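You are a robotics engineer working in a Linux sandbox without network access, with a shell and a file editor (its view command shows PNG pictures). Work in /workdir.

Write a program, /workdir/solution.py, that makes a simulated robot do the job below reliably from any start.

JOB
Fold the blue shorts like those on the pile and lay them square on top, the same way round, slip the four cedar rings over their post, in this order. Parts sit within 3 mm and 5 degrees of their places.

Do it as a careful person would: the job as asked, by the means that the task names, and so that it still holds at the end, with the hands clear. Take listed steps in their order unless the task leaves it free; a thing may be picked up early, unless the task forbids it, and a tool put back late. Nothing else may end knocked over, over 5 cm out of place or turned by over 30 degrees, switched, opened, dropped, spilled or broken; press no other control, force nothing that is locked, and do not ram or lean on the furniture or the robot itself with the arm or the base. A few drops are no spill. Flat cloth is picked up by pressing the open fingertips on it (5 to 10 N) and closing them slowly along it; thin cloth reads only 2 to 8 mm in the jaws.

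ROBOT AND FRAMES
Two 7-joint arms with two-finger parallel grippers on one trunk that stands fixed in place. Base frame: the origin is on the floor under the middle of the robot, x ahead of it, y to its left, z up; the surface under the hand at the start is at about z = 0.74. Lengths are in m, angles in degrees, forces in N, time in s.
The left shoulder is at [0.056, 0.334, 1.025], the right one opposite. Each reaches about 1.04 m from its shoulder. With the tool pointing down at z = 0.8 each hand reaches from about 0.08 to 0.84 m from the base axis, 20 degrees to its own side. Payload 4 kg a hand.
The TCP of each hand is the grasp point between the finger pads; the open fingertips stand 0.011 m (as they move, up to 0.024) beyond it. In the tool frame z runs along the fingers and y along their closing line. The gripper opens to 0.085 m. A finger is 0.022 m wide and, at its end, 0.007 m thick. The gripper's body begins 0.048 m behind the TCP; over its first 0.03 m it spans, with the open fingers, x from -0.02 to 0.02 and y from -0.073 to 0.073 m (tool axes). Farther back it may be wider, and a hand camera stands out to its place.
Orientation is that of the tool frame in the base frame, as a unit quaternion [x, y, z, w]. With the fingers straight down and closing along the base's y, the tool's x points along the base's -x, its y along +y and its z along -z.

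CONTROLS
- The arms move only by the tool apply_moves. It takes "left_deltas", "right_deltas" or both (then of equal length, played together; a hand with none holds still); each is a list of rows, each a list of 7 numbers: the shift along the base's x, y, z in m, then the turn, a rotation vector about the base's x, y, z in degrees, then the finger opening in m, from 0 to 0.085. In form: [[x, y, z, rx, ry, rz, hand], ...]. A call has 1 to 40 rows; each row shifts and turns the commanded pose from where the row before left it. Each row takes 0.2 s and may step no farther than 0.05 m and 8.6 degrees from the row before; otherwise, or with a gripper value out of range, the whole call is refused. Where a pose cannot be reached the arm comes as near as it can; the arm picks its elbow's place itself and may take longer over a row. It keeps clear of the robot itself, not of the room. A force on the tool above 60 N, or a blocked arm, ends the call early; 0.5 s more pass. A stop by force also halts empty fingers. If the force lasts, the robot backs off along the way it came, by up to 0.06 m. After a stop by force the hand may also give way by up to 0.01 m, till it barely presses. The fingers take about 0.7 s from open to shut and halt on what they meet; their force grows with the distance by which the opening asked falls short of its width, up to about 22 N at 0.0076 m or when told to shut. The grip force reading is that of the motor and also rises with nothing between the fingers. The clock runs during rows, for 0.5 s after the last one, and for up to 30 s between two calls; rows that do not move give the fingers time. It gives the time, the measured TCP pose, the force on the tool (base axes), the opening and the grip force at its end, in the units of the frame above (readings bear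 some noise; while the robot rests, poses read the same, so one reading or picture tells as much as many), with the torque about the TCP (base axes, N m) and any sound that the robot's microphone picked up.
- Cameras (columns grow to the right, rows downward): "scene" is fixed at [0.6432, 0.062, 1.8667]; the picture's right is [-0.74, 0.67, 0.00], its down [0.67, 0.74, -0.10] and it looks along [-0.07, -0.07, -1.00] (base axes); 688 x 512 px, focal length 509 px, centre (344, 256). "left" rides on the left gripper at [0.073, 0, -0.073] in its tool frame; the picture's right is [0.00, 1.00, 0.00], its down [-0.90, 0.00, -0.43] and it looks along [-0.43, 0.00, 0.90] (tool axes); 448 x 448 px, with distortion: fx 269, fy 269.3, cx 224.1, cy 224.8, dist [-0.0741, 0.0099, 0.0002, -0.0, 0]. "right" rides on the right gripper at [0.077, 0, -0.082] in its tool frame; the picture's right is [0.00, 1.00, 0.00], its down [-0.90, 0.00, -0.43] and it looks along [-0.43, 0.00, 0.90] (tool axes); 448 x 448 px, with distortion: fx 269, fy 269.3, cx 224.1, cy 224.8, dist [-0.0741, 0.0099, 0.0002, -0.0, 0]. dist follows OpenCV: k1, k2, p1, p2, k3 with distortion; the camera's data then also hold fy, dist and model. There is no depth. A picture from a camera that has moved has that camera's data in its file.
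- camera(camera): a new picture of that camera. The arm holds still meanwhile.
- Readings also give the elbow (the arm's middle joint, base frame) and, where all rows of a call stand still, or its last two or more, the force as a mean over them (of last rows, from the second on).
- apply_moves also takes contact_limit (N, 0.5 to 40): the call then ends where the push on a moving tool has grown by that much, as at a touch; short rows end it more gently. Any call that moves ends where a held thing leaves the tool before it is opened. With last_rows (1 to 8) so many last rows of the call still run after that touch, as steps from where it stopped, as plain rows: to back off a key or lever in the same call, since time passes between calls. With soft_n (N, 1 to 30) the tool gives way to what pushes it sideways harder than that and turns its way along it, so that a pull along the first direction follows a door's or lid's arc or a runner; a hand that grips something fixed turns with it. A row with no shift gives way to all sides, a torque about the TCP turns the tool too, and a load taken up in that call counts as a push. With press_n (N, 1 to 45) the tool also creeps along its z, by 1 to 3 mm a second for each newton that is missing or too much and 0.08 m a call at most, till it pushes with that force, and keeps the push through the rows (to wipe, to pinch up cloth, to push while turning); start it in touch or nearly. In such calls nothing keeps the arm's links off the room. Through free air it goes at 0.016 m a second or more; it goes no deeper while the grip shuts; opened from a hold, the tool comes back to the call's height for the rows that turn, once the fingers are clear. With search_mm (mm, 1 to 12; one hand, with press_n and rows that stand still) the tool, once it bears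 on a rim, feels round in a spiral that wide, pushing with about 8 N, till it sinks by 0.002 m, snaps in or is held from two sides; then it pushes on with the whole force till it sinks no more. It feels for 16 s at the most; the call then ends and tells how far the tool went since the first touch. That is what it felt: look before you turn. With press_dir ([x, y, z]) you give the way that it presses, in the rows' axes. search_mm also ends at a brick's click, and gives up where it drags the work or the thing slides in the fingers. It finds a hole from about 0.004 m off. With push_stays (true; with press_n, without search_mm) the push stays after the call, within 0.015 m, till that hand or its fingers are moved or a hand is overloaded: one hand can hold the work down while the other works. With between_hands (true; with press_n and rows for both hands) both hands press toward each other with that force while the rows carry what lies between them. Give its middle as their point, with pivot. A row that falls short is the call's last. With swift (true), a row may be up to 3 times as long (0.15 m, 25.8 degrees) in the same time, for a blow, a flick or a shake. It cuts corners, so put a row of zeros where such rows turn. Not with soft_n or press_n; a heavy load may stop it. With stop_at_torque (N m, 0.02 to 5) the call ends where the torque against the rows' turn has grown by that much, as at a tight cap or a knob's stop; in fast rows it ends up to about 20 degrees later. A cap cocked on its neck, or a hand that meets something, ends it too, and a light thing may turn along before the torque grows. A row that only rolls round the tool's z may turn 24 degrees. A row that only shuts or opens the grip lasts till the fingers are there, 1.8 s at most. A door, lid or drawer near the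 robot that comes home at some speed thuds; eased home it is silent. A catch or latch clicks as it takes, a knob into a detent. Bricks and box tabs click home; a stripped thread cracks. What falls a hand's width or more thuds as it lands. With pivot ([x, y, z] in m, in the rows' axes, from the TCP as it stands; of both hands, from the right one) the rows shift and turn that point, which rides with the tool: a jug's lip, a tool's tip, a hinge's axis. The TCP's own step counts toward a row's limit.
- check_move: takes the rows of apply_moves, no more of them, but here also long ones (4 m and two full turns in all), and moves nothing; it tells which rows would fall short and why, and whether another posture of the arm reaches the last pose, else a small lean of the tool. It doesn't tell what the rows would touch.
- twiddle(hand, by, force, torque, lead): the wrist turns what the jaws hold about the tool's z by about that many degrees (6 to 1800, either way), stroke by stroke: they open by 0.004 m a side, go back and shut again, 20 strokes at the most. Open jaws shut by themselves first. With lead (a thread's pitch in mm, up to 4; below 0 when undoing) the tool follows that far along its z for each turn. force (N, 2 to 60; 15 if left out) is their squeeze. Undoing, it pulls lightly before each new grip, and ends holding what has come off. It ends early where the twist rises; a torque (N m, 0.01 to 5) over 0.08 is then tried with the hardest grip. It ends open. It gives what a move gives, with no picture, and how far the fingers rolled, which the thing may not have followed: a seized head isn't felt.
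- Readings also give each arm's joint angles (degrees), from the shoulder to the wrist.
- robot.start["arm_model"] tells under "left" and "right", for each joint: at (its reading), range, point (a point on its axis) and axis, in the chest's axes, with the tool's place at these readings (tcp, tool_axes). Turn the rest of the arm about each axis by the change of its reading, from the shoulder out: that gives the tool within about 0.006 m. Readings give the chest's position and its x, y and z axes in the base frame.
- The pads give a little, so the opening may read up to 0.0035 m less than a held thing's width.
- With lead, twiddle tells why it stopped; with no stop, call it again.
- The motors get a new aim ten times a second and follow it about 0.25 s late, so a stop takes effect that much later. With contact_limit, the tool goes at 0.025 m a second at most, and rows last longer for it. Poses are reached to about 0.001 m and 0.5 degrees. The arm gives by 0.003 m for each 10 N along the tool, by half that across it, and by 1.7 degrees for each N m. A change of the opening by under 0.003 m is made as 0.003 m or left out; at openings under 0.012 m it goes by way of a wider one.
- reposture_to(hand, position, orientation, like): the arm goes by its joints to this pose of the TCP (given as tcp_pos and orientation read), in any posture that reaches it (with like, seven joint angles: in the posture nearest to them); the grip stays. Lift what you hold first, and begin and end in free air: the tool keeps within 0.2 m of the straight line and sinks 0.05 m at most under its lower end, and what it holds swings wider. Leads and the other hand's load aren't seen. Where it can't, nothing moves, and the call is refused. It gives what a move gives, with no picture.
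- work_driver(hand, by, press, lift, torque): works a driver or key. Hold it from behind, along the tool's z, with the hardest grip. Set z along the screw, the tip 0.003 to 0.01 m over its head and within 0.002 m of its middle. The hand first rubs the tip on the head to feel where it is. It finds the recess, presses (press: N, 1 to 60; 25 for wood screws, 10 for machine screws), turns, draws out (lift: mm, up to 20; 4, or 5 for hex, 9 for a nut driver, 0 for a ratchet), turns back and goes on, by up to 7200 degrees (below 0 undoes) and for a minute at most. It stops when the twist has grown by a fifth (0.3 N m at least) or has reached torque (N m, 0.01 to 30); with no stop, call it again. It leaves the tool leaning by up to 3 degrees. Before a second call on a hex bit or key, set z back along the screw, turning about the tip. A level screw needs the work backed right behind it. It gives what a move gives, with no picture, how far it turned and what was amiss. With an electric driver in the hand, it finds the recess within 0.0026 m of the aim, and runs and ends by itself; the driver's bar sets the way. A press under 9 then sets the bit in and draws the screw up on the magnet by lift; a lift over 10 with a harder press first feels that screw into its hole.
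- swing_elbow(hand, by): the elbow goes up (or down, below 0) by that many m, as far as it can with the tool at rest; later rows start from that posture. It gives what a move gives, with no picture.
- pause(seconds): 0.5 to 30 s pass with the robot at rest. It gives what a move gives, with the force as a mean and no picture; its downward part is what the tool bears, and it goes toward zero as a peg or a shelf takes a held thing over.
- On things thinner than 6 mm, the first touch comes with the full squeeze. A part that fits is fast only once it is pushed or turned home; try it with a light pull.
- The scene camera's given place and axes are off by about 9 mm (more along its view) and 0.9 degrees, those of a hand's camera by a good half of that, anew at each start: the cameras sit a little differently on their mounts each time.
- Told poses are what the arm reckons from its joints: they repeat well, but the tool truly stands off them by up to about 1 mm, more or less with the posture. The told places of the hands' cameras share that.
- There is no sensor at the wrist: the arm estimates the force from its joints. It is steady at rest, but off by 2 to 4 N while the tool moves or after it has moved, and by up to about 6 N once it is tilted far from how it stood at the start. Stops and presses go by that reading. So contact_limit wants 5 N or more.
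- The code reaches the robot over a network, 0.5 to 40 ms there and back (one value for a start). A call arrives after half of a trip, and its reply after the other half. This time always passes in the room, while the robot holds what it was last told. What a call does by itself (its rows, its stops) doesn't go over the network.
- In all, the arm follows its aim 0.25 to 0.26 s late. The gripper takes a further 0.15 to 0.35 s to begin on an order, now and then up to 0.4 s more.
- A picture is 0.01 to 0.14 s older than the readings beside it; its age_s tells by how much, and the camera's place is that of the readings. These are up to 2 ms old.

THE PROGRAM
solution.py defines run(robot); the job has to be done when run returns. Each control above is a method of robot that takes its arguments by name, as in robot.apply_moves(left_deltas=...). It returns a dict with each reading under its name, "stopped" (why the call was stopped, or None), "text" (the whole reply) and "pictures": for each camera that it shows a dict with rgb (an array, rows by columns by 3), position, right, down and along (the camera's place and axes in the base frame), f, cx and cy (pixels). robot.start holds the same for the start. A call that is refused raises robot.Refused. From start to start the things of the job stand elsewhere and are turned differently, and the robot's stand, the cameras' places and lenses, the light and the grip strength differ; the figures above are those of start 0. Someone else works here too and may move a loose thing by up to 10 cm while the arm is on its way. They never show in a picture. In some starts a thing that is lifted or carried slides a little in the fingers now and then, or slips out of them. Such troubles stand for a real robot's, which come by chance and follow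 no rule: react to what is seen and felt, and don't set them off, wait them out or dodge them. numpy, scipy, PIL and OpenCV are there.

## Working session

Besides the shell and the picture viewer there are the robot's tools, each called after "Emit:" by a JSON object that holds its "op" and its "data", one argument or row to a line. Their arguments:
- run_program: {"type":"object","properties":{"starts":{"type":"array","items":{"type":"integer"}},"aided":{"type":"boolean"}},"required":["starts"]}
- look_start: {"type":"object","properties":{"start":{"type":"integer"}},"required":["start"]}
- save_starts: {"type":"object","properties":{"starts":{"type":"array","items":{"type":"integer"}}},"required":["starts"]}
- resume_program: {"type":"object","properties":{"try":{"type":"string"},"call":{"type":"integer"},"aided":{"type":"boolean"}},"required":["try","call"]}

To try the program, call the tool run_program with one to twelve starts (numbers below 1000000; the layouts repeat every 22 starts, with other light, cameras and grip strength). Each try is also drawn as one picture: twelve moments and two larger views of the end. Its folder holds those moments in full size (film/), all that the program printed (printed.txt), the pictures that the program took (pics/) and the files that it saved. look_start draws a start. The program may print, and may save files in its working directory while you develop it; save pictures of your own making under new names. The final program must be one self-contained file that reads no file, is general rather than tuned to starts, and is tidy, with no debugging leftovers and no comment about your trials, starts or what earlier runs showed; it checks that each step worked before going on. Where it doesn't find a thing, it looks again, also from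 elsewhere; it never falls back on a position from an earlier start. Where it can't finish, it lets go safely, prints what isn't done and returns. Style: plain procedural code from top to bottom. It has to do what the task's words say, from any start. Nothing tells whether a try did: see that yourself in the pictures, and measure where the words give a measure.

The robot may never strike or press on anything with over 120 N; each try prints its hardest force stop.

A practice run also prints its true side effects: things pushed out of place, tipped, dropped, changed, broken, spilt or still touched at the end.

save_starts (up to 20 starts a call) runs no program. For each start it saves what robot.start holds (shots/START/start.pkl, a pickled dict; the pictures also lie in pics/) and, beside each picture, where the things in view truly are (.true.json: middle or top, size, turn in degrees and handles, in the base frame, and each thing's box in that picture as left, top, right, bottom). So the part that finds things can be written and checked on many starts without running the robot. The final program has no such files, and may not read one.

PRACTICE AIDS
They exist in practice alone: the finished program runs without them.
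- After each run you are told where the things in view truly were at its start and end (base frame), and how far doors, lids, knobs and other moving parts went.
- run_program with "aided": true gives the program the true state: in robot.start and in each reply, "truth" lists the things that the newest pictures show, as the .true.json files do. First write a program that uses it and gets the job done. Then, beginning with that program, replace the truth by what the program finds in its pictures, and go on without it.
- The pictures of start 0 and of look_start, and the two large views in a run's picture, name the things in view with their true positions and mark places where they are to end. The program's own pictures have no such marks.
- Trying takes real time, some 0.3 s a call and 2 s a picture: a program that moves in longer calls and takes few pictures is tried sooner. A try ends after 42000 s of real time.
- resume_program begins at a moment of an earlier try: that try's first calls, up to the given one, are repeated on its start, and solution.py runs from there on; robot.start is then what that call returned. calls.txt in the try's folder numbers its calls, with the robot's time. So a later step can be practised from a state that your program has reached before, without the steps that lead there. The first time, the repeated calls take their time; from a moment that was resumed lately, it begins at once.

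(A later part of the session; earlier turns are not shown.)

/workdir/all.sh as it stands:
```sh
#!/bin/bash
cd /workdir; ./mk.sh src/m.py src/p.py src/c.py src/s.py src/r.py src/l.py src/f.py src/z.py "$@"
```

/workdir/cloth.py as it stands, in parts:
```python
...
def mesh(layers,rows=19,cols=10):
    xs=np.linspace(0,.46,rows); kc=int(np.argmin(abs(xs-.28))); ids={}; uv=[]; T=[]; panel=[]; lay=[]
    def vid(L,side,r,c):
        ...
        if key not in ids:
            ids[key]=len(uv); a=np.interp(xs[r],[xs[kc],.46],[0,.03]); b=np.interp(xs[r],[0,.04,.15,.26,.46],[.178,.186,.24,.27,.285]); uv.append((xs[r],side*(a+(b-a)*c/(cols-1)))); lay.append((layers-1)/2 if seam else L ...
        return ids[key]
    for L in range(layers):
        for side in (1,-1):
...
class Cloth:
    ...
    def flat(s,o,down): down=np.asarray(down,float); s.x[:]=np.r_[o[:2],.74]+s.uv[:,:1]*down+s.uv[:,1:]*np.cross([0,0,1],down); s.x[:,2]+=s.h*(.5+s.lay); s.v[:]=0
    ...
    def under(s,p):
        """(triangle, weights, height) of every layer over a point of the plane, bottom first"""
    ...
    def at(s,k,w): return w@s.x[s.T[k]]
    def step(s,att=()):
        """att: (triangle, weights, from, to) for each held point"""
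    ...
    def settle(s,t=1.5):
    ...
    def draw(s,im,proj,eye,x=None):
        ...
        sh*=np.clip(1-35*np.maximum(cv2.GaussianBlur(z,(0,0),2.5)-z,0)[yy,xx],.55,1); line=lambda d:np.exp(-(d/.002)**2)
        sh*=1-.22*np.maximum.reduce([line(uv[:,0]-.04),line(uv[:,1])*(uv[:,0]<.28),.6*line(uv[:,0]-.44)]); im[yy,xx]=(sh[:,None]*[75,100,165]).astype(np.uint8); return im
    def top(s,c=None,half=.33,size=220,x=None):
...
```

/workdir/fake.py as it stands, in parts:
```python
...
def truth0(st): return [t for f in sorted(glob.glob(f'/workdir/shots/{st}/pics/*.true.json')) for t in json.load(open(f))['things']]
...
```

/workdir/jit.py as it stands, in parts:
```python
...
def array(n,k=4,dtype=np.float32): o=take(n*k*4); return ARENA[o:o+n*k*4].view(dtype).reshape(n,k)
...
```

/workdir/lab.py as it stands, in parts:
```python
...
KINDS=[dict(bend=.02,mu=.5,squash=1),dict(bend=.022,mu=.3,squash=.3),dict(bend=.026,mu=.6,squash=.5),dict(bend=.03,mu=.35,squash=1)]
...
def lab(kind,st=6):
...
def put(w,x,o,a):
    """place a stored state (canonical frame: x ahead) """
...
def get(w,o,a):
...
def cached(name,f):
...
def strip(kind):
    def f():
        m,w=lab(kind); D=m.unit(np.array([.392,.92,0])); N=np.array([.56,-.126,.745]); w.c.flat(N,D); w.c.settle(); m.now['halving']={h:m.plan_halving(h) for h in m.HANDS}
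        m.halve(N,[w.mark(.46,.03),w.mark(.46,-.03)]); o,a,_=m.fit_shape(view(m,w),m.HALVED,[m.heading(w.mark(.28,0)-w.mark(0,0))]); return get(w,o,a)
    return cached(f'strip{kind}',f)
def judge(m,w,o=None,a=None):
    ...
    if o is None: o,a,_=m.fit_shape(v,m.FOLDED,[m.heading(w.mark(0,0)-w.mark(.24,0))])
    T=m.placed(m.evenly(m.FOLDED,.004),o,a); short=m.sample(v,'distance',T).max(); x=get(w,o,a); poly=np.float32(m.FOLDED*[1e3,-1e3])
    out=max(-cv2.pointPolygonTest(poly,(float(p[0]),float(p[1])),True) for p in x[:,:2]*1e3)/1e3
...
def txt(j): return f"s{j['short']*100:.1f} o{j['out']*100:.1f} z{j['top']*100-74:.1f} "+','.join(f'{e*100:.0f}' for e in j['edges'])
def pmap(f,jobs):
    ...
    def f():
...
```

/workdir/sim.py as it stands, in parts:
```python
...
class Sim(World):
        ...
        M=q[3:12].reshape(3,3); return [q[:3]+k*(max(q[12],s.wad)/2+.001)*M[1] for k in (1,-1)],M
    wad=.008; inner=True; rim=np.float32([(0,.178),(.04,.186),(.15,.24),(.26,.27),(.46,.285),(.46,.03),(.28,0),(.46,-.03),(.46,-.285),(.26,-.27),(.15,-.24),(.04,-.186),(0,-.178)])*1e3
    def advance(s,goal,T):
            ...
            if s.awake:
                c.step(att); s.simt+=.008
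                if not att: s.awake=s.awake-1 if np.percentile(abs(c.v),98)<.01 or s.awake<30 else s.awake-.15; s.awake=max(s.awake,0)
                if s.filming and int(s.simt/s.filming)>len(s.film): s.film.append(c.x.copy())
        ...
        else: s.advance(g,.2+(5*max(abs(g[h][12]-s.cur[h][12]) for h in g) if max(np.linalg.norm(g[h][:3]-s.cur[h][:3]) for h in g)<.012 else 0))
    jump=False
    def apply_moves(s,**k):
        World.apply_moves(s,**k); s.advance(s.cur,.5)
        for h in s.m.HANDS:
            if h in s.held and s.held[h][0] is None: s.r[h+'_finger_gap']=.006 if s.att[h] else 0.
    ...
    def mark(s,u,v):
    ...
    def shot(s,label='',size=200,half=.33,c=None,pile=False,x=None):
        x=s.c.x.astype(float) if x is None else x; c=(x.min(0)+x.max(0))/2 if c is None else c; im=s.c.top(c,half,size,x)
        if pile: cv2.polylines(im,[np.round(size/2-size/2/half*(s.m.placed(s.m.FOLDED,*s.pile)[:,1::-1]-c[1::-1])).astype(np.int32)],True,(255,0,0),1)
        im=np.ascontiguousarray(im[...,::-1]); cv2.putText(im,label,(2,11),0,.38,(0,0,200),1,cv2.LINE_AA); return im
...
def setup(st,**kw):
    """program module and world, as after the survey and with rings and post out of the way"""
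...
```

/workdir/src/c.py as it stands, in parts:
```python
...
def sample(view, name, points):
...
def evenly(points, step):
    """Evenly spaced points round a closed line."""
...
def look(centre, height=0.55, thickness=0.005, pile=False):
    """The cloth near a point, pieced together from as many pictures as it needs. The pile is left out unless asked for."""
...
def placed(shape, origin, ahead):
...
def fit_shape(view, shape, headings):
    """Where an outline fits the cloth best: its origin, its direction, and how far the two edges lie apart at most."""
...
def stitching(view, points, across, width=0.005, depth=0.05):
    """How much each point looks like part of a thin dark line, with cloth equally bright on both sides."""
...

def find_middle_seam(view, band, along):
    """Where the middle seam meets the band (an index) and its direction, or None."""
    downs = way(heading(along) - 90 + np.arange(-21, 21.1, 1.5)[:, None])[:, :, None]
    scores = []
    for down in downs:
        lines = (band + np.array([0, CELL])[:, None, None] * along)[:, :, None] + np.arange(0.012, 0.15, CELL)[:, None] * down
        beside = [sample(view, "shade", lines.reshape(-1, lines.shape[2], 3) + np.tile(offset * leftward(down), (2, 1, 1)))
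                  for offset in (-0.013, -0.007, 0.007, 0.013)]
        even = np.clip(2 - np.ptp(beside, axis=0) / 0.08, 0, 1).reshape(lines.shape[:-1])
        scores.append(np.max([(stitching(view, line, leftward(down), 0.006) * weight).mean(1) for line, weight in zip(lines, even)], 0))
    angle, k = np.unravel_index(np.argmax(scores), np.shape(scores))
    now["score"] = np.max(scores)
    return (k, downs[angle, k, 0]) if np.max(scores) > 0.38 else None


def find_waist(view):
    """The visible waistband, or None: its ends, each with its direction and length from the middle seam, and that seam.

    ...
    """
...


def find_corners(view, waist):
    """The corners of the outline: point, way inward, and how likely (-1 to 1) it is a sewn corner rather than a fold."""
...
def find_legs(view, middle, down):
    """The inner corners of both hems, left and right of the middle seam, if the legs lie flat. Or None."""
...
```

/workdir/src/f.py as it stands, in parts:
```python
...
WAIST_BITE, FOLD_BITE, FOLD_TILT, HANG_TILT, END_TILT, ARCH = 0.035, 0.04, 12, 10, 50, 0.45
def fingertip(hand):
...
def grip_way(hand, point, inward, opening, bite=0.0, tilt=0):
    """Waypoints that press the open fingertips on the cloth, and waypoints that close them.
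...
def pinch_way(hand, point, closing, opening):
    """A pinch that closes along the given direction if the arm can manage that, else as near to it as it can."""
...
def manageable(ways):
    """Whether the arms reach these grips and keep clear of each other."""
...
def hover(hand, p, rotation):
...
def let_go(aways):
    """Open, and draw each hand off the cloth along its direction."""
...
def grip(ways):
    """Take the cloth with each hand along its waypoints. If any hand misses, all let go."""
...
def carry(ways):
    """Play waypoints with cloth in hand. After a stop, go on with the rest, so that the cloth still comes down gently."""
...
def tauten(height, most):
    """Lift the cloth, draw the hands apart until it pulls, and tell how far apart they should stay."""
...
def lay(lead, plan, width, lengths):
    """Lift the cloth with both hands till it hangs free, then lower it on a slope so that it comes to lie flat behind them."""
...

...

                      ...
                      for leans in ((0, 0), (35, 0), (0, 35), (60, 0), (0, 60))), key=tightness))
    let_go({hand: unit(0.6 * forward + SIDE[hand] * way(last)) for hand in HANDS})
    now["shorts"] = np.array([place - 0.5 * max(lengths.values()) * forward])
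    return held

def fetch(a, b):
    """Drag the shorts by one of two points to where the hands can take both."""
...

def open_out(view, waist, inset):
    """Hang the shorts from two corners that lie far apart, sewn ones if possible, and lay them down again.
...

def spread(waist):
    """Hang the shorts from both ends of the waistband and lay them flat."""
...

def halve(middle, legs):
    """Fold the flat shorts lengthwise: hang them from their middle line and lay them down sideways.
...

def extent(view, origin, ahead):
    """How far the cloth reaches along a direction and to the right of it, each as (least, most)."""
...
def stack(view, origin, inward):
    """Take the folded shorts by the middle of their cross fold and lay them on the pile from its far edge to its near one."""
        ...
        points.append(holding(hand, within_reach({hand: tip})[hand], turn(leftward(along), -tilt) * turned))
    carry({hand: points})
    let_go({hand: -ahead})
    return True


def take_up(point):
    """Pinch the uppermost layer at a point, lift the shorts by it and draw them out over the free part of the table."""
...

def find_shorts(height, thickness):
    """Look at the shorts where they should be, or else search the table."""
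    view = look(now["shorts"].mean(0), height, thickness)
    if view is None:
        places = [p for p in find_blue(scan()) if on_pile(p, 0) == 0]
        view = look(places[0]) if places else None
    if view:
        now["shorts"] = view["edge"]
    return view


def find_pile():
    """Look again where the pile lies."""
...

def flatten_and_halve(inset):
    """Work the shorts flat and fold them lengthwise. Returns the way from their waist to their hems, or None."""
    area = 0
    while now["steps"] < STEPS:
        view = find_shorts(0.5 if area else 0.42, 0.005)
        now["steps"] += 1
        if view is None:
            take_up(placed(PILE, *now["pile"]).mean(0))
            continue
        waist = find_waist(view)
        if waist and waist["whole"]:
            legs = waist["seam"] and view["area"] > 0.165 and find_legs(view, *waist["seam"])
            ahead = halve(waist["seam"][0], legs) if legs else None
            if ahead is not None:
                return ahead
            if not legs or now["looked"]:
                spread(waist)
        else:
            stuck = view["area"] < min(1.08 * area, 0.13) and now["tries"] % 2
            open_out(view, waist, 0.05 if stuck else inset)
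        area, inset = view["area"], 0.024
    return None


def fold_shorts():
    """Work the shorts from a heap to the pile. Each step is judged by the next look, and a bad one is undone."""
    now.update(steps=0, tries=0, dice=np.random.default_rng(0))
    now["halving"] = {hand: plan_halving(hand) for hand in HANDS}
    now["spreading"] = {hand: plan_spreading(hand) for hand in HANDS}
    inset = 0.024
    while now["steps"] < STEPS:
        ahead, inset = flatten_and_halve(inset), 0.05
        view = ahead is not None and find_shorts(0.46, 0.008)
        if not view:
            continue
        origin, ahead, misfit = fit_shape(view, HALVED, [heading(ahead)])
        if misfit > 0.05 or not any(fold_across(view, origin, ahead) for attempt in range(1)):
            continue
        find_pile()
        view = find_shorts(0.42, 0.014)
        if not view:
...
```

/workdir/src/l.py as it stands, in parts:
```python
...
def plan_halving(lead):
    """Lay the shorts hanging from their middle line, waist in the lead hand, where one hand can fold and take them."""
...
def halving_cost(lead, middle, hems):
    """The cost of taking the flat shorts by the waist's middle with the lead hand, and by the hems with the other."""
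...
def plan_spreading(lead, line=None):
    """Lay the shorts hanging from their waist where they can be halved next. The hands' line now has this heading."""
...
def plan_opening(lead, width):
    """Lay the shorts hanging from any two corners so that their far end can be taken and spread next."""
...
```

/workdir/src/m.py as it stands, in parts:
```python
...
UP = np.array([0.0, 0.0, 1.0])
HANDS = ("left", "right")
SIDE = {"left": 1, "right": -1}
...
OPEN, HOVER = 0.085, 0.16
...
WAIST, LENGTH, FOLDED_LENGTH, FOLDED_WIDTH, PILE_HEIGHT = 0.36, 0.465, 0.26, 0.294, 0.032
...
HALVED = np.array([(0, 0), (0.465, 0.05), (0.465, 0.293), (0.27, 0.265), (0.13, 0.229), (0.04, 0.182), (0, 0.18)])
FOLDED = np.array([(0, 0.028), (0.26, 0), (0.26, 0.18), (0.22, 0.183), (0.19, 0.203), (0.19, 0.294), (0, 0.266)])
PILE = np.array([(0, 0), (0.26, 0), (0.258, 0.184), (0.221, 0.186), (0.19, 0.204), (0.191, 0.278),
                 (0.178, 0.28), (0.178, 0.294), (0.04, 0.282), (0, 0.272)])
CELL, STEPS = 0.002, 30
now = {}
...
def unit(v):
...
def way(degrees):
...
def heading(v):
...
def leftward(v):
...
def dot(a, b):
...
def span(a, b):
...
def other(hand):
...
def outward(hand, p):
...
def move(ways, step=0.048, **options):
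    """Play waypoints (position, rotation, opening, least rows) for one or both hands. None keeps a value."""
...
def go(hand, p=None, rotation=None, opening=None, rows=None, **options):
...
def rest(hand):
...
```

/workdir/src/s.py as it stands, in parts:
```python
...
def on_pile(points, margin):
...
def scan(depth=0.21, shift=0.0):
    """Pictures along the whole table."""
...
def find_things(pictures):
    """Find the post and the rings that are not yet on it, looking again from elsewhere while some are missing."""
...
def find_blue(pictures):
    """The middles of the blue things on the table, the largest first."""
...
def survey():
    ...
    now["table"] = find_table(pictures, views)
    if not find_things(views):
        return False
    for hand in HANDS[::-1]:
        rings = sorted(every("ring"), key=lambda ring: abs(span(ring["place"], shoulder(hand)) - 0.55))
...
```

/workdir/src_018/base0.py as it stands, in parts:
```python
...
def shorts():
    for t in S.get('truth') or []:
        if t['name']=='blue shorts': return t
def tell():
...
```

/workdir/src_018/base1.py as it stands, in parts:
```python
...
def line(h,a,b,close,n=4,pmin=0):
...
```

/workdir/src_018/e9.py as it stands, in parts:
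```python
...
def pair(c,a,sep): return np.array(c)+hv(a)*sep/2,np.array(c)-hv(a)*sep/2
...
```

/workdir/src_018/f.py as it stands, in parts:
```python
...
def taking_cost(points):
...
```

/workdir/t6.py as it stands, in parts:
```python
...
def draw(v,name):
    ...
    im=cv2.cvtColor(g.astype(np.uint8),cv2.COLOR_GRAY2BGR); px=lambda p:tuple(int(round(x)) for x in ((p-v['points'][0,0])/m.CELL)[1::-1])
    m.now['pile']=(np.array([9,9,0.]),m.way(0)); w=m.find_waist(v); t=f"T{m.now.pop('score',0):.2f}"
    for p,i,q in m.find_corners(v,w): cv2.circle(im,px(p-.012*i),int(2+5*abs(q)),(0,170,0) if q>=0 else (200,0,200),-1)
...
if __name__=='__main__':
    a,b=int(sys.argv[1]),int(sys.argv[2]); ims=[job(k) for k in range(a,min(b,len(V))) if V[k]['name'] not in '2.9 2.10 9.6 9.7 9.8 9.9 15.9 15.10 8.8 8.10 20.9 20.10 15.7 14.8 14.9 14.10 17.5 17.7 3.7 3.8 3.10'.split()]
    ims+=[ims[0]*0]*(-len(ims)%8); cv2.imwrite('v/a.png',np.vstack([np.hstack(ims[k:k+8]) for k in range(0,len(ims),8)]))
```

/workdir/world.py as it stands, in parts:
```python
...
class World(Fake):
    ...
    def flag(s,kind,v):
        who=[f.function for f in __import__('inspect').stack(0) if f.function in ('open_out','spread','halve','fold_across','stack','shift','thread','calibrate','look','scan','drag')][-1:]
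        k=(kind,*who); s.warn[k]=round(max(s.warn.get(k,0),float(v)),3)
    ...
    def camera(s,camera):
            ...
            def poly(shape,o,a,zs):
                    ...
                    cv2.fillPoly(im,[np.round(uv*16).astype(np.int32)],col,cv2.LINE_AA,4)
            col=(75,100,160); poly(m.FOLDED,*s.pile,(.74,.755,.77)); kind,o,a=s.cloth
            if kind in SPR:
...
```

View /workdir/v/a.png

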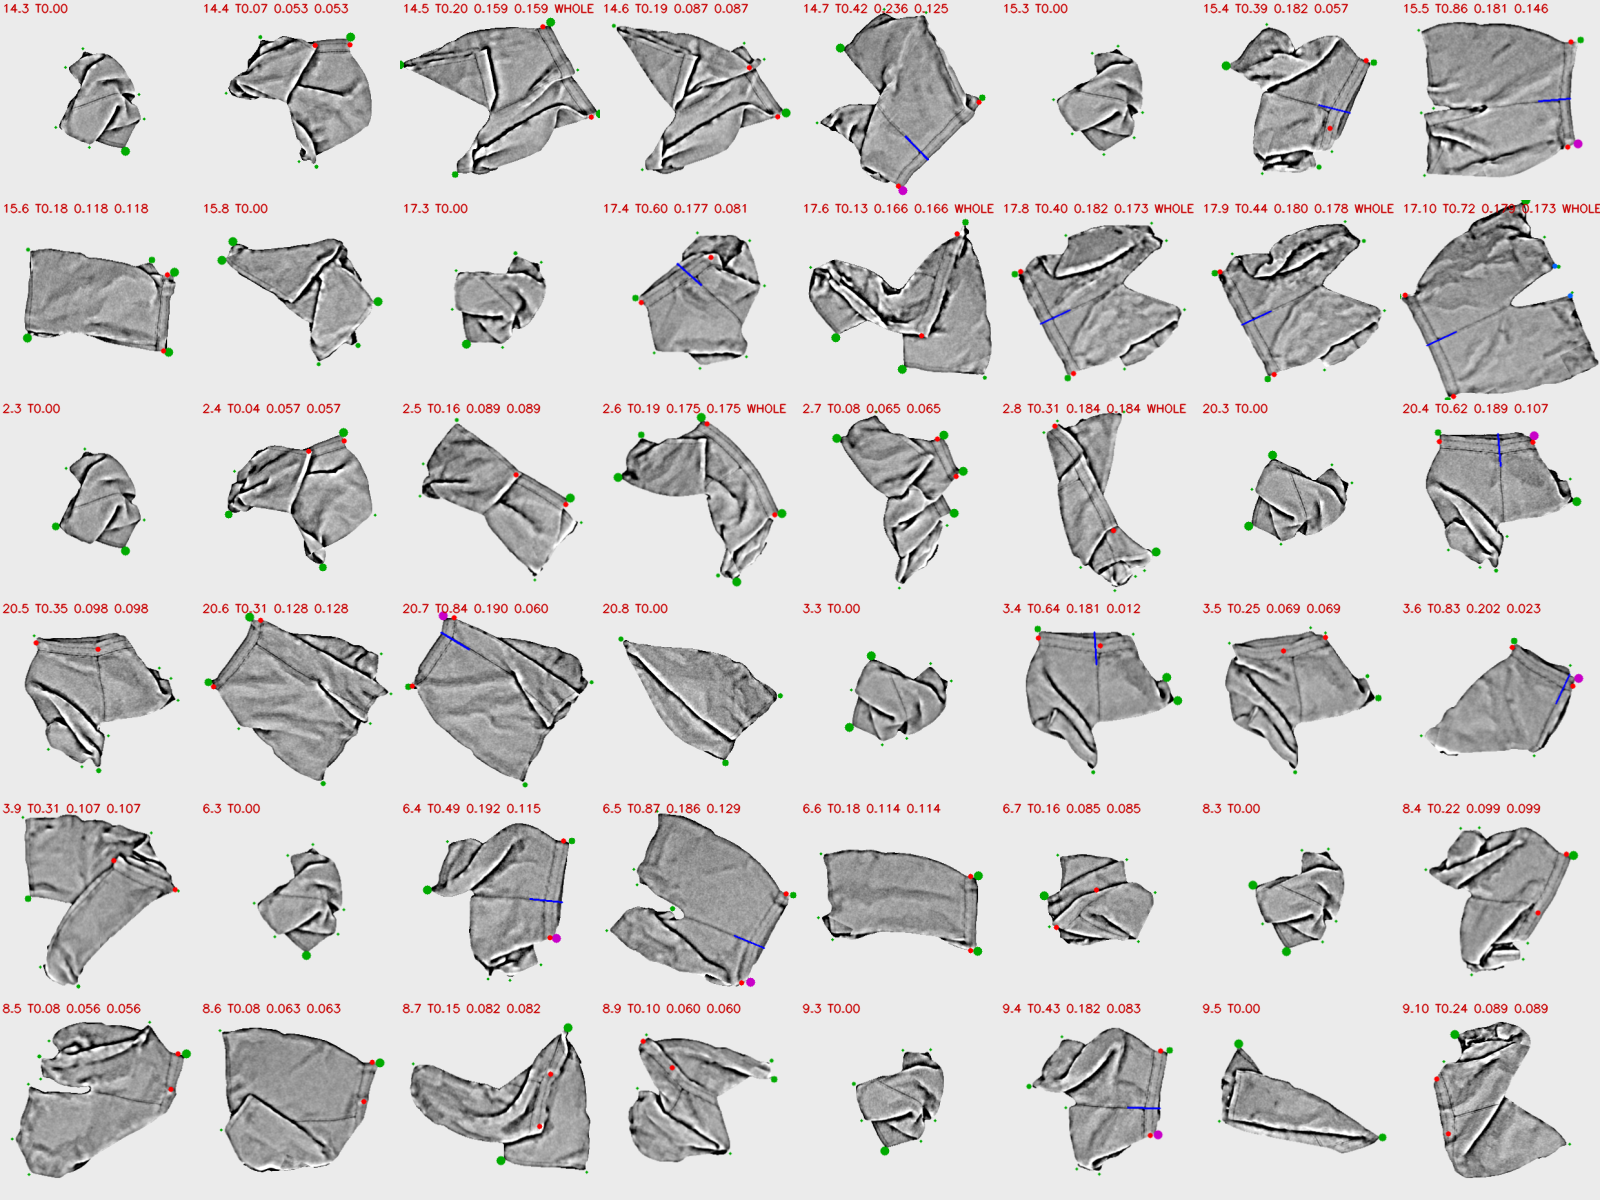

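```bash
cd /workdir && python - <<'EOF'
s=open('src/c.py').read()
a=s.index('def find_middle_seam'); b=s.index('def find_waist')
s=s[:a]+'''def find_middle_seam(view, band, along):
    """Where the middle seam meets the band (a point and its index) and its direction, or None."""
    starts, options = np.stack([band, band + CELL * along], 1).reshape(-1, 1, 3), []
    for angle in np.arange(-111, -68, 1.5):
        down = way(heading(along) + angle).repeat(2, 0)[:, None]
        lines = starts + np.arange(0.012, 0.14, CELL)[:, None] * down
        beside = np.ptp([sample(view, "shade", lines + offset * leftward(down)) for offset in (-0.013, -0.007, 0.007, 0.013)], axis=0)
        scores = (stitching(view, lines, leftward(down), 0.006, 0.04) * np.clip(2.3 - beside / 0.08, 0, 1)).mean(1)
        options.append((scores.max(), scores.argmax() // 2, down[scores.argmax(), 0]))
    score, k, down = max(options, key=lambda option: option[0])
    return (k, down) if score > 0.38 else None


'''.replace("(a point and its index)","(an index)")+s[b:]
open('src/c.py','w').write(s)

s=open('src/f.py').read()
a=s.index('def halve'); b=s.index('def extent')
s=s[:a]+'''def halving_grips(middle, legs):
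    """The hand for the waist's middle, both hands' ways to their grips, and where the fingers meet the two hems. Or None."""
    down = unit(at((legs[0] + legs[1]) / 2 - middle))
    tips = [corner - 0.022 * down + side * 0.02 * leftward(down) for corner, side in zip(legs, (1, -1))]
    across = unit(at(tips[1] - tips[0]))
    across = across if span(*tips) > 0.04 and abs(across @ down) < 0.45 else -leftward(down)
    opening, hems = np.clip(span(*tips), 0.06, OPEN), (tips[0] + tips[1]) / 2
    for lead in sorted(HANDS, key=lambda hand: halving_cost(hand, middle, hems) + now["halving"][hand][0]):
        ways = {lead: grip_way(lead, middle, down, WAIST_BITE + 0.02, WAIST_BITE, 3),
                other(lead): grip_way(other(lead), hems, across, opening)}
        if manageable(ways):
            return lead, ways, tips
    return None


def slide(hand, start, end):
    """Press the shut fingertips on the cloth and push it along the table."""
    (press, _), (slid, _) = (grip_way(hand, p, unit(at(end - start)), 0.0) for p in (start, end))
    rest(other(hand))
    hover(hand, *press[0][:2])
    go(hand, opening=0.0)
    move({hand: press + [(*slid[-1][:3], 3), slid[0]]})


def halve(lead, ways, tips):
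    """Fold the flat shorts lengthwise: hang them from their middle line and lay them down sideways.

    Returns the way from waist to hems of the folded shorts, or None.
    """
    if span(*tips) > OPEN + 0.004:
        for tip, second in (tips, tips[::-1]):
            slide(other(lead), tip, (tip + second) / 2 + 0.035 * unit(tip - second))
    if grip(ways) and lay(lead, now["halving"][lead], tauten(0.15, LENGTH - 0.02), {lead: 0.19, other(lead): 0.25}):
        return -leftward(now["halving"][lead][2])
    return None


'''+s[b:]
s=s.replace('''    carry({hand: points})
    let_go({hand: -ahead})
    return True
''','''    if carry({hand: points[:2]}) and carry({hand: points[2:6]}):
        carry({hand: points[6:]})
    let_go({hand: -ahead})
    return True
''')
a=s.index('def find_shorts'); b=s.index('def find_pile')
s=s[:a]+'''def find_shorts(height, thickness):
    """Look at the shorts where they should be, or else search the table."""
    view = look(now["shorts"].mean(0), height, thickness)
    if view is None:
        places = [p for p in find_blue(scan()) if on_pile(p, 0) == 0]
        view = look(places[0]) if places else None
    if view:
        now["shorts"] = view["edge"]
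    return view


'''+s[b:]
a=s.index('def flatten_and_halve')
s=s[:a]+'''def flatten_and_halve(inset):
    """Work the shorts flat and fold them lengthwise. Returns the way from their waist to their hems, or None."""
    area = 0
    while now["steps"] < STEPS:
        small = len(now["shorts"]) > 1 and np.ptp(now["shorts"], axis=0).max() < 0.36
        view = find_shorts(0.33 if small else 0.48, 0.012 if small else 0.005)
        now["steps"] += 1
        if view is None:
            take_up(placed(PILE, *now["pile"]).mean(0))
            continue
        waist = find_waist(view)
        whole = waist and waist["whole"]
        legs = whole and waist["seam"] and view["area"] > 0.165 and find_legs(view, *waist["seam"])
        grips = legs and halving_grips(waist["seam"][0], legs)
        if grips:
            ahead = halve(*grips)
            if ahead is not None:
                return ahead
        elif whole:
            spread(waist)
        else:
            stuck = view["area"] < min(1.08 * area, 0.13) and now["tries"] % 2
            open_out(view, waist, 0.05 if stuck else inset)
        area, inset = view["area"], 0.024
    return None


def check_and_do(step, ahead, shape, thickness, tolerance):
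    """If the shorts have this outline, take the next step, again after a missed grip. Returns their direction, or None."""
    for attempt in range(3):
        view = None if ahead is None else find_shorts(0.44, thickness)
        if view is None:
            break
        origin, ahead, misfit = fit_shape(view, shape, [heading(ahead)])
        if misfit > tolerance:
            break
        if step(view, origin, ahead):
            return ahead
    return None


def fold_shorts():
    """Work the shorts from a heap to the pile. Each step is judged by the next look, and a bad one is undone."""
    now.update(steps=0, tries=0, dice=np.random.default_rng(0))
    now["halving"] = {hand: plan_halving(hand) for hand in HANDS}
    now["spreading"] = {hand: plan_spreading(hand) for hand in HANDS}
    while now["steps"] < STEPS:
        ahead = flatten_and_halve(0.05 if now["steps"] else 0.024)
        ahead = check_and_do(fold_across, ahead, HALVED, 0.008, 0.055)
        if ahead is not None:
            find_pile()
        if check_and_do(stack, ahead, FOLDED, 0.014, 0.07) is not None and lies_neatly():
            return True
    return False


def lies_neatly():
    return True
'''
open('src/f.py','w').write(s)

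s=open('src/s.py').read()
s=s.replace('''    find_things(views)
    places =''','''    if not find_things(views):
        return False
    places =''')
open('src/s.py','w').write(s)

s=open('cloth.py').read()
s=s.replace("xs=np.linspace(0,.46,rows); kc=int(np.argmin(abs(xs-.28)))","xs=np.linspace(0,.467,rows); kc=int(np.argmin(abs(xs-.29)))").replace("np.interp(xs[r],[xs[kc],.46],[0,.03]); b=np.interp(xs[r],[0,.04,.15,.26,.46],[.178,.186,.24,.27,.285])","np.interp(xs[r],[xs[kc],.467],[0,.055]); b=np.interp(xs[r],[0,.04,.07,.13,.2,.265,.33,.4,.467],[.179,.181,.203,.229,.248,.264,.279,.287,.293])")
s=s.replace("sh*=1-.22*np.maximum.reduce([line(uv[:,0]-.04),line(uv[:,1])*(uv[:,0]<.28),.6*line(uv[:,0]-.44)])","sh*=1-.22*np.maximum.reduce([.8*line((uv[:,0]-.04)/2),.45*line(uv[:,0]-.016),line(uv[:,1])*(uv[:,0]<.29),.6*line(uv[:,0]-.447)])")
open('cloth.py','w').write(s)
s=open('sim.py').read()
s=s.replace("[(0,.178),(.04,.186),(.15,.24),(.26,.27),(.46,.285),(.46,.03),(.28,0),(.46,-.03),(.46,-.285),(.26,-.27),(.15,-.24),(.04,-.186),(0,-.178)]","[(0,.179),(.04,.181),(.13,.229),(.265,.264),(.467,.293),(.467,.055),(.285,0),(.467,-.055),(.467,-.293),(.265,-.264),(.13,-.229),(.04,-.181),(0,-.179)]").replace("s.m.FOLDED","s.m.PILE")
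s=s.replace('''        World.apply_moves(s,**k); s.advance(s.cur,.5)
''','''        if k.get('contact_limit') and k.get('left_deltas') and k.get('right_deltas'):
            for a,b in zip(k['left_deltas'],k['right_deltas']):
                World.apply_moves(s,left_deltas=[a],right_deltas=[b])
                if s.pull>.0012: break
        else: World.apply_moves(s,**k)
        s.advance(s.cur,.5)
''').replace("c.step(att); s.simt+=.008","c.step(att); s.simt+=.008\n                if j==n-1: s.pull=max([np.linalg.norm(c.at(k,w)-b) for k,w,_,b in att] or [0])").replace("    jump=False\n","    jump=False; pull=0\n")
open('sim.py','w').write(s)
s=open('world.py').read(); s=s.replace("poly(m.FOLDED,*s.pile","poly(m.PILE,*s.pile").replace("'drag')][-1:]","'fetch','take_up','slide')][-1:]"); open('world.py','w').write(s)
s=open('lab.py').read(); s=s.replace("m.halve(N,[w.mark(.46,.03),w.mark(.46,-.03)])","m.halve(*m.halving_grips(N,[w.mark(.467,.055),w.mark(.467,-.055)]))").replace("m.evenly(m.FOLDED,.004)","m.evenly(m.PILE,.004)").replace("np.float32(m.FOLDED*","np.float32(m.PILE*"); open('lab.py','w').write(s)
EOF
rm -rf cache; ./all.sh; cat fake.py x1.py; head -c 1500 x2.py
```

```text
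# dry run with a kinematic stand-in, to catch Python errors before a long batch
import sys,os,pickle,json,glob,importlib.util,numpy as np,copy
from scipy.spatial.transform import Rotation as Rot
class Fake:
    class Refused(Exception): pass
    def __init__(s,st,truth=None):
        s.start=pickle.load(open(f'/workdir/shots/{st}/start.pkl','rb')); s.r={k:v for k,v in s.start.items() if k!='pictures'}; s.truth=truth; s.r['pictures']={}; s.r['text']=''
    def apply_moves(s,left_deltas=None,right_deltas=None,swift=False,**kw):
        s.r=dict(s.r)
        if left_deltas and right_deltas: assert len(left_deltas)==len(right_deltas)
        for h,D in (('left',left_deltas),('right',right_deltas)):
            if not D: continue
            assert 1<=len(D)<=40
            for d in D:
                assert len(d)==7 and np.isfinite(d).all() and 0<=d[6]<=.085,d
                assert np.linalg.norm(d[:3])<=(.15 if swift else .05)+1e-9,d
                assert np.linalg.norm(d[3:6])<=(25.8 if swift else 8.6),d
                s.r[h+'_tcp_pos']=list(np.array(s.r[h+'_tcp_pos'])+d[:3]); s.r[h+'_orientation']=list((Rot.from_rotvec(d[3:6],degrees=True)*Rot.from_quat(s.r[h+'_orientation'])).as_quat()); s.r[h+'_finger_gap']=max(d[6],.008)
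            n=len(D)
        s.r['time_s']=round(s.r['time_s']+.5+.2*n,1); return s.r
    def reposture_to(s,hand,position,orientation,like=None):
        s.r=dict(s.r); s.r[hand+'_tcp_pos']=position; s.r[hand+'_orientation']=orientation; s.r['time_s']+=3; return s.r
    def pause(s,seconds): return s.r
    def camera(s,camera): return {**s.r,'pictures':{camera:s.start['pictures'][camera]},'truth':s.truth() if callable(s.truth) else s.truth}
def module():
    sp=importlib.util.spec_from_file_location('s','/workdir/solution.py'); m=importlib.util.module_from_spec(sp); sp.loader.exec_module(m); return m
def truth0(st): return [t for f in sorted(glob.glob(f'/workdir/shots/{st}/pics/*.true.json')) for t in json.load(open(f))['things']]
if __name__=='__main__':
    for k in map(int,sys.argv[1:]):
        d=f'/tmp/x_start{k}'; os.system(f'rm -rf {d}'); os.makedirs(d); os.chdir(d)
        module().run(Fake(k%22,truth0(k%22)))
from sim import *
from multiprocessing import Pool
def job(kw):
    ims=[]; m,w=setup(6,**kw); t=time.time(); D=m.unit(np.array([.392,.92,0])); N=np.array([.56,-.126,.745]); w.c.flat(N,D); w.c.settle()
    m.now['halving']={h:m.plan_halving(h) for h in m.HANDS}
    m.halve(N,[w.mark(.46,.03),w.mark(.46,-.03)]); ims.append(w.shot(f'{w.c.x[:,2].max():.3f} '+str(list(kw.values()))))
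    v=m.look(w.c.x.mean(0).astype(float),.48,.008); o,a,mf=m.fit_shape(v,m.HALVED,[m.heading(w.mark(.28,0)-w.mark(0,0))]); m.fold_across(v,o,a); ims.append(w.shot(f'top {w.c.x[:,2].max():.3f}',half=.22))
    v=m.look(w.c.x.mean(0).astype(float),.42,.012); o,a,mf=m.fit_shape(v,m.FOLDED,[m.heading(a)]); m.stack(v,o,a);  ims.append(w.shot(f'top {w.c.x[:,2].max():.3f}',half=.22,pile=True))
    print(kw,time.time()-t,w.simt,w.warn); return ims
grid(sum(Pool(2).map(job,[dict(bend=b,mu=mu,squash=sq) for b in (.022,.035) for mu in (.2,.5) for sq in (1,.1)]),[]),6)
from sim import *
from multiprocessing import Pool
def job(kw):
    ims=[]; m,w=setup(6,**kw); t=time.time(); D=m.unit(np.array([.392,.92,0])); N=np.array([.56,-.126,.745]); w.c.flat(N,D); w.c.settle()
    m.now['halving']={h:m.plan_halving(h) for h in m.HANDS}
    m.halve(N,[w.mark(.46,.03),w.mark(.46,-.03)]); top=w.c.x[:,2].max()
    N=w.mark(0,0); e=m.unit(m.at(w.mark(0,.178)-N)); dd=-m.leftward(e); dd*=np.sign(dd@(w.mark(.28,0)-N))
    m.grip({'right':m.grip_way('right',N+e*.11,dd,.06,.04,6)}); q=m.position('right'); R=m.orientation('right')
    m.move({'right':[(q+[0,.03,.12],),(q+[0,.05,.32],),(np.array([.6,-.05,1.26]),)]}); w.advance(w.cur,1)
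    z=w.c.x[:,2].max(); ims.append(w.side(dd,half=.3)); ims.append(w.shot(f'{top:.3f} '+str(list(kw.values())),half=.3))
    s=f"{kw} Ndrop {z-w.mark(0,0)[2]:.3f} Wdrop {z-w.mark(0,.178)[2]:.3f} {z-w.mark(0,-.178)[2]:.3f} NW {m.span(w.mark(0,0),w.mark(0,.178)):.3f} {m.span(w.mark(0,0),w.mark(0,-.178)):.3f}"
    m.move({'right':[(np.array([.6,-.05,1.26])-dd*a-UP*h,) for a,h in ((-.1,.05),(.1,.26),(.33,.48))]}); m.let_go({'right':-dd}); ims.append(w.shot('',half=.3))
    return ims,s
R=Pool(2).map(job,[dict(bend=b,mu=.4,squash=sq) for b in (.015,.022,.03,.04) for sq in (1,.2)]); grid(sum([r[0] for r in R],[]),6); print(*[r[1] for r in R],sep='\n')
```

```bash
cd /workdir && cat > x5.py <<'EOF'
# whole cloth pipeline in the local model
from lab import *
from fake import truth0
import traceback
def heap(kind,seed):
    def f():
        m,w=lab(kind); r=np.random.RandomState(seed); c=w.c; c.flat((0,0),(1,0,0)); c.settle()
        while True:
            hit=c.under(r.uniform((.05,-.2),(.42,.2)))
            if hit: break
        A=[(k,u,c.at(k,u)) for k,u,_ in hit]; d=m.way(r.uniform(0,360))*.1
        path=np.vstack([np.linspace((0,0,0),(0,0,.55),150),np.linspace((0,0,.55),(0,0,.55),60),np.linspace((0,0,.55),d+(0,0,.04),200)])
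        for a,b in zip(path,path[1:]): c.step([(k,u,p+a,p+b) for k,u,p in A])
        c.settle(3); x=c.x.astype(float); return x-m.at((x.min(0)+x.max(0))/2)
    return cached(f'heap{kind}_{seed}',f)
def job(A):
    st,kind,seed,steps=A; x=heap(kind,seed); m,w=setup(st,**KINDS[kind]); o=m.at(np.array([t for t in truth0(st) if t['name']=='blue shorts'][0]['centre'])); put(w,x,o,w.A); m.now['shorts']=np.array([m.at(o,.74)]); m.STEPS=steps
    ims=[w.shot(f'{st} k{kind}',size=150)]; out=[]; t=time.time()
    def wrap(n):
        f=getattr(m,n)
        def g(*a):
            t0=w.simt; k=len(out); r=f(*a)
            if len(out)==k: out.append(f'{n[:6]}({w.simt-t0:.0f})'); ims.append(w.shot(n+(' '+txt(judge(m,w,*m.now['pile'])) if n=='stack' else ''),size=150,pile=n=='stack',half=.22 if n in('stack','fold_across') else .33))
            return r
        setattr(m,n,g)
    for n in ('open_out','spread','halve','fold_across','stack','take_up','fetch'): wrap(n)
    try: r=m.fold_shorts()
    except Exception: r=traceback.format_exc()
    print(A,r,*out,w.warn,f'cpu {time.time()-t:.0f}',txt(judge(m,w,*m.now['pile'])) if r is True else '',flush=True); ims=ims[:1]+ims[1:][-9:]; return np.hstack(ims+[ims[0]*0]*(10-len(ims)))
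if __name__=='__main__':
    J=[(int(s),k%4,k,7) for k,s in enumerate(sys.argv[1:])]; cv2.imwrite('v/a.png',np.vstack(pmap(job,J)))
EOF
export OMP_NUM_THREADS=1; time python x5.py 6 0 2 13 3 14 20 9
```

```text
(6, 0, 0, 7) False open_o(14) open_o(3) open_o(11) open_o(11) open_o(11) open_o(11) open_o(11) {'j7': 177.036} cpu 56 
(0, 1, 1, 7) False open_o(11) open_o(12) open_o(12) open_o(12) open_o(12) open_o(12) open_o(12) {} cpu 56 
(13, 3, 3, 7) False open_o(11) open_o(11) spread(11) open_o(12) spread(13) open_o(12) spread(13) {'j7': 167.447, 'close': 0.005} cpu 55 
(2, 2, 2, 7) False open_o(11) open_o(12) open_o(11) open_o(12) open_o(12) open_o(12) fetch(5) {} cpu 59 
(14, 1, 5, 7) False open_o(12) open_o(12) open_o(12) open_o(12) open_o(12) open_o(11) open_o(12) {} cpu 55 
(3, 0, 4, 7) False open_o(13) open_o(12) open_o(12) open_o(12) open_o(12) open_o(12) open_o(12) {} cpu 61 
(9, 3, 7, 7) False open_o(11) open_o(11) open_o(11) open_o(11) open_o(11) open_o(11) open_o(11) {} cpu 57 
(20, 2, 6, 7) False open_o(12) open_o(11) open_o(12) open_o(12) open_o(12) open_o(11) open_o(12) {} cpu 60 
real	4m2.439s
user	7m53.385s
sys	0m1.847s
```

View /workdir/v/a.png

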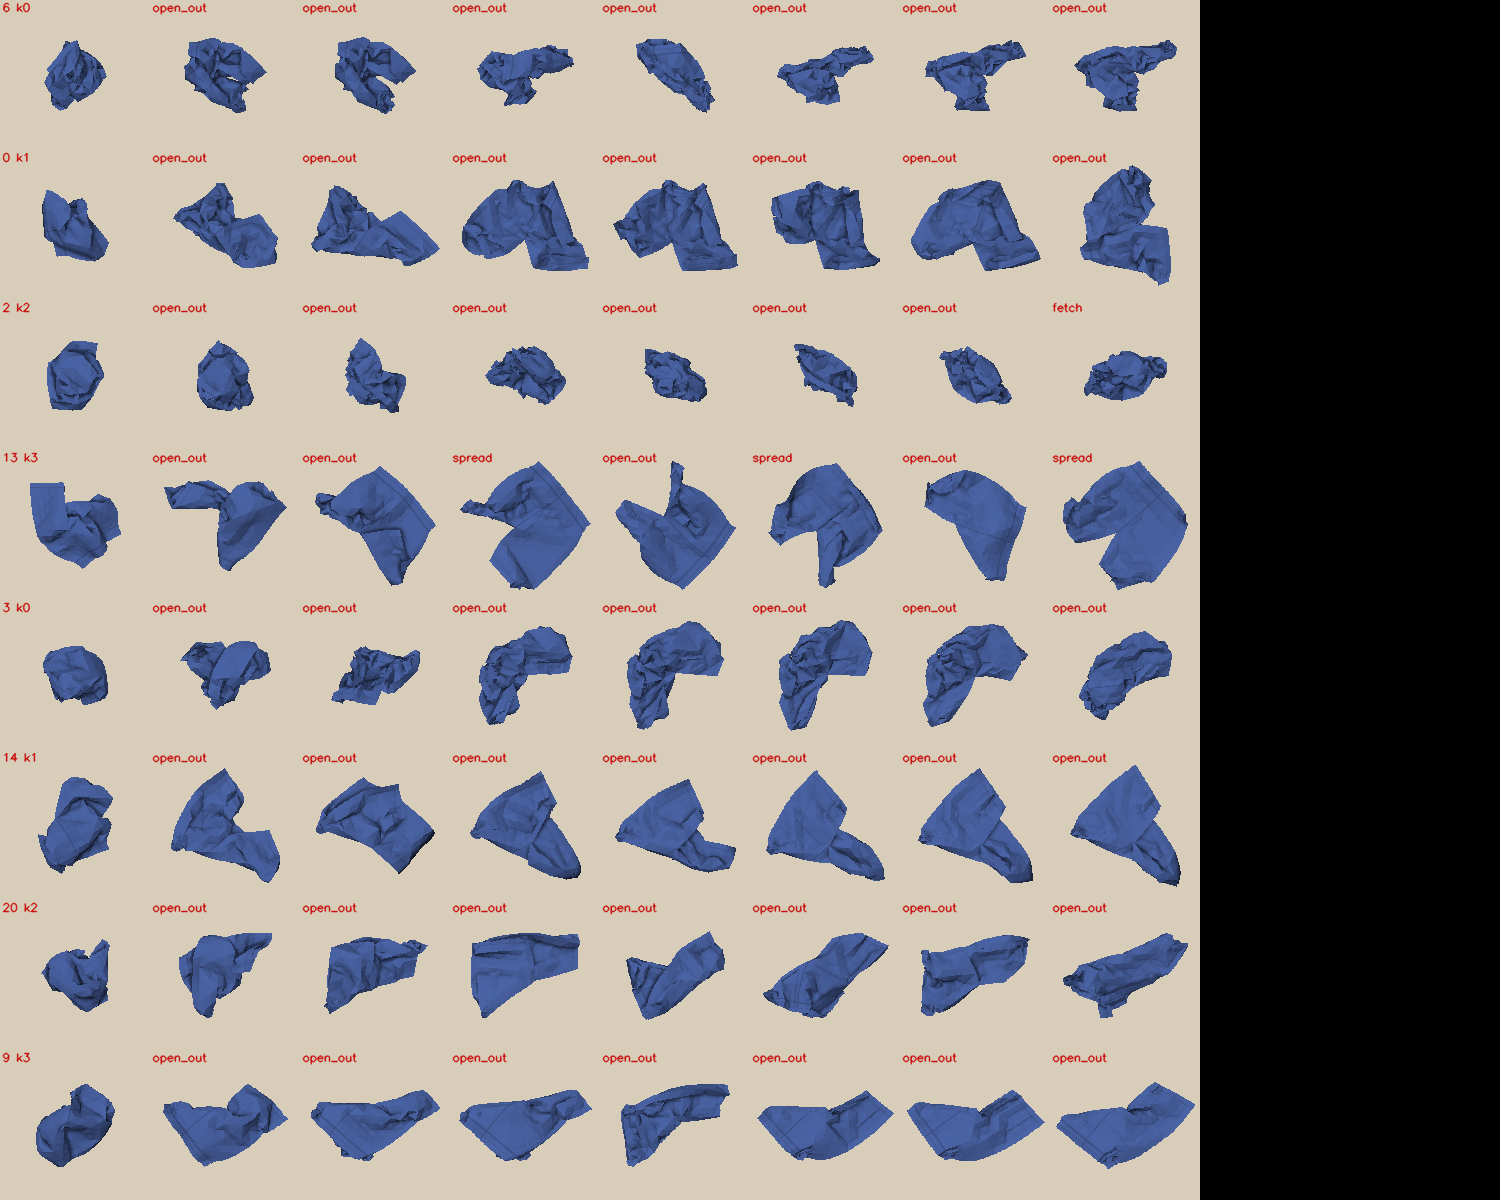

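```bash
cd /workdir && python - <<'EOF'
s=open('src/f.py').read()
a=s.index('def open_out'); b=s.index('def spread')
s=s[:a]+'''def corner_pairs(view, waist, inset):
    """Pairs of points to hang the shorts from, the best first: far apart, sewn, along one side, and not the last pair again."""
    found = [(point + inset * inward, 0.07 * sewn + now["dice"].normal(0, 0.012 * min(now["tries"], 4)))
             for point, inward, sewn in find_corners(view, waist)]
    cells, pairs = view["points"][view["mask"] > 0][::10], []
    for a, first in found:
        for b, second in found:
            left = (dot(cells - a, leftward(b - a)) > 0).mean()
            worth = min(span(a, b), 0.42) + first + second - 2 * view["area"] * min(left, 1 - left)
            worth -= 0.2 * all(min(span(a, p), span(b, p)) < 0.07 for p in now["released"])
            if span(a, b) > 0.19:
                pairs.append((worth, a, b))
    return sorted(pairs, key=lambda pair: -pair[0])


def open_out(view, waist, inset):
    """Hang the shorts from two of their corners and lay them down again.

    Pinched well inside the outline, only the uppermost layer comes along, so that a fold falls open.
    """
    pairs = corner_pairs(view, waist, inset)
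    now["tries"] += 1
    if not pairs:
        return take_up(view["middle"])
    for _, a, b in sorted(pairs, key=lambda pair: 0.3 * taking_cost(*pair[1:]) - pair[0])[:4]:
        ways = {hand: pinch_way(hand, p, way(outward(hand, p) + 90), 0.05) for hand, p in zip(HANDS, (a, b))}
        if manageable(ways):
            if grip(ways):
                width = tauten(0.28, 0.5)
                plans = {lead: plan_opening(lead, width) for lead in HANDS}
                lead = min(HANDS, key=lambda hand: plans[hand][0])
                lay(lead, plans[lead], width, dict.fromkeys(HANDS, 0.44))
            return
    fetch(*pairs[0][1:])


'''+s[b:]
s=s.replace('''    let_go({hand: unit(0.6 * forward + SIDE[hand] * way(last)) for hand in HANDS})
''','''    now["released"] = [fingertip(hand) for hand in HANDS]
    let_go({hand: unit(0.6 * forward + SIDE[hand] * way(last)) for hand in HANDS})
''').replace("now.update(steps=0, tries=0, dice","now.update(steps=0, tries=0, released=[UP], dice")
open('src/f.py','w').write(s)
s=open('t6.py').read()
s=s.replace("    if w:\n","    m.now.update(dice=np.random.default_rng(0),tries=0,released=[m.UP]); P=m.corner_pairs(v,w,.024)\n    if P: cv2.line(im,px(P[0][1]),px(P[0][2]),(0,140,255),2)\n    if w:\n").replace("t=f\"T{m.now.pop('score',0):.2f}\"","t=''")
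s=s.replace("ims=[job(k) for k in range(a,min(b,len(V))) if","ims=Pool(2).map(job,[k for k in range(a,min(b,len(V))) if").replace(".split()]\n",".split()])\n")
open('t6.py','w').write(s)
EOF
export OMP_NUM_THREADS=1; ./all.sh; time python t6.py 0 72
```

```text
real	0m25.153s
user	0m47.619s
sys	0m0.615s
```

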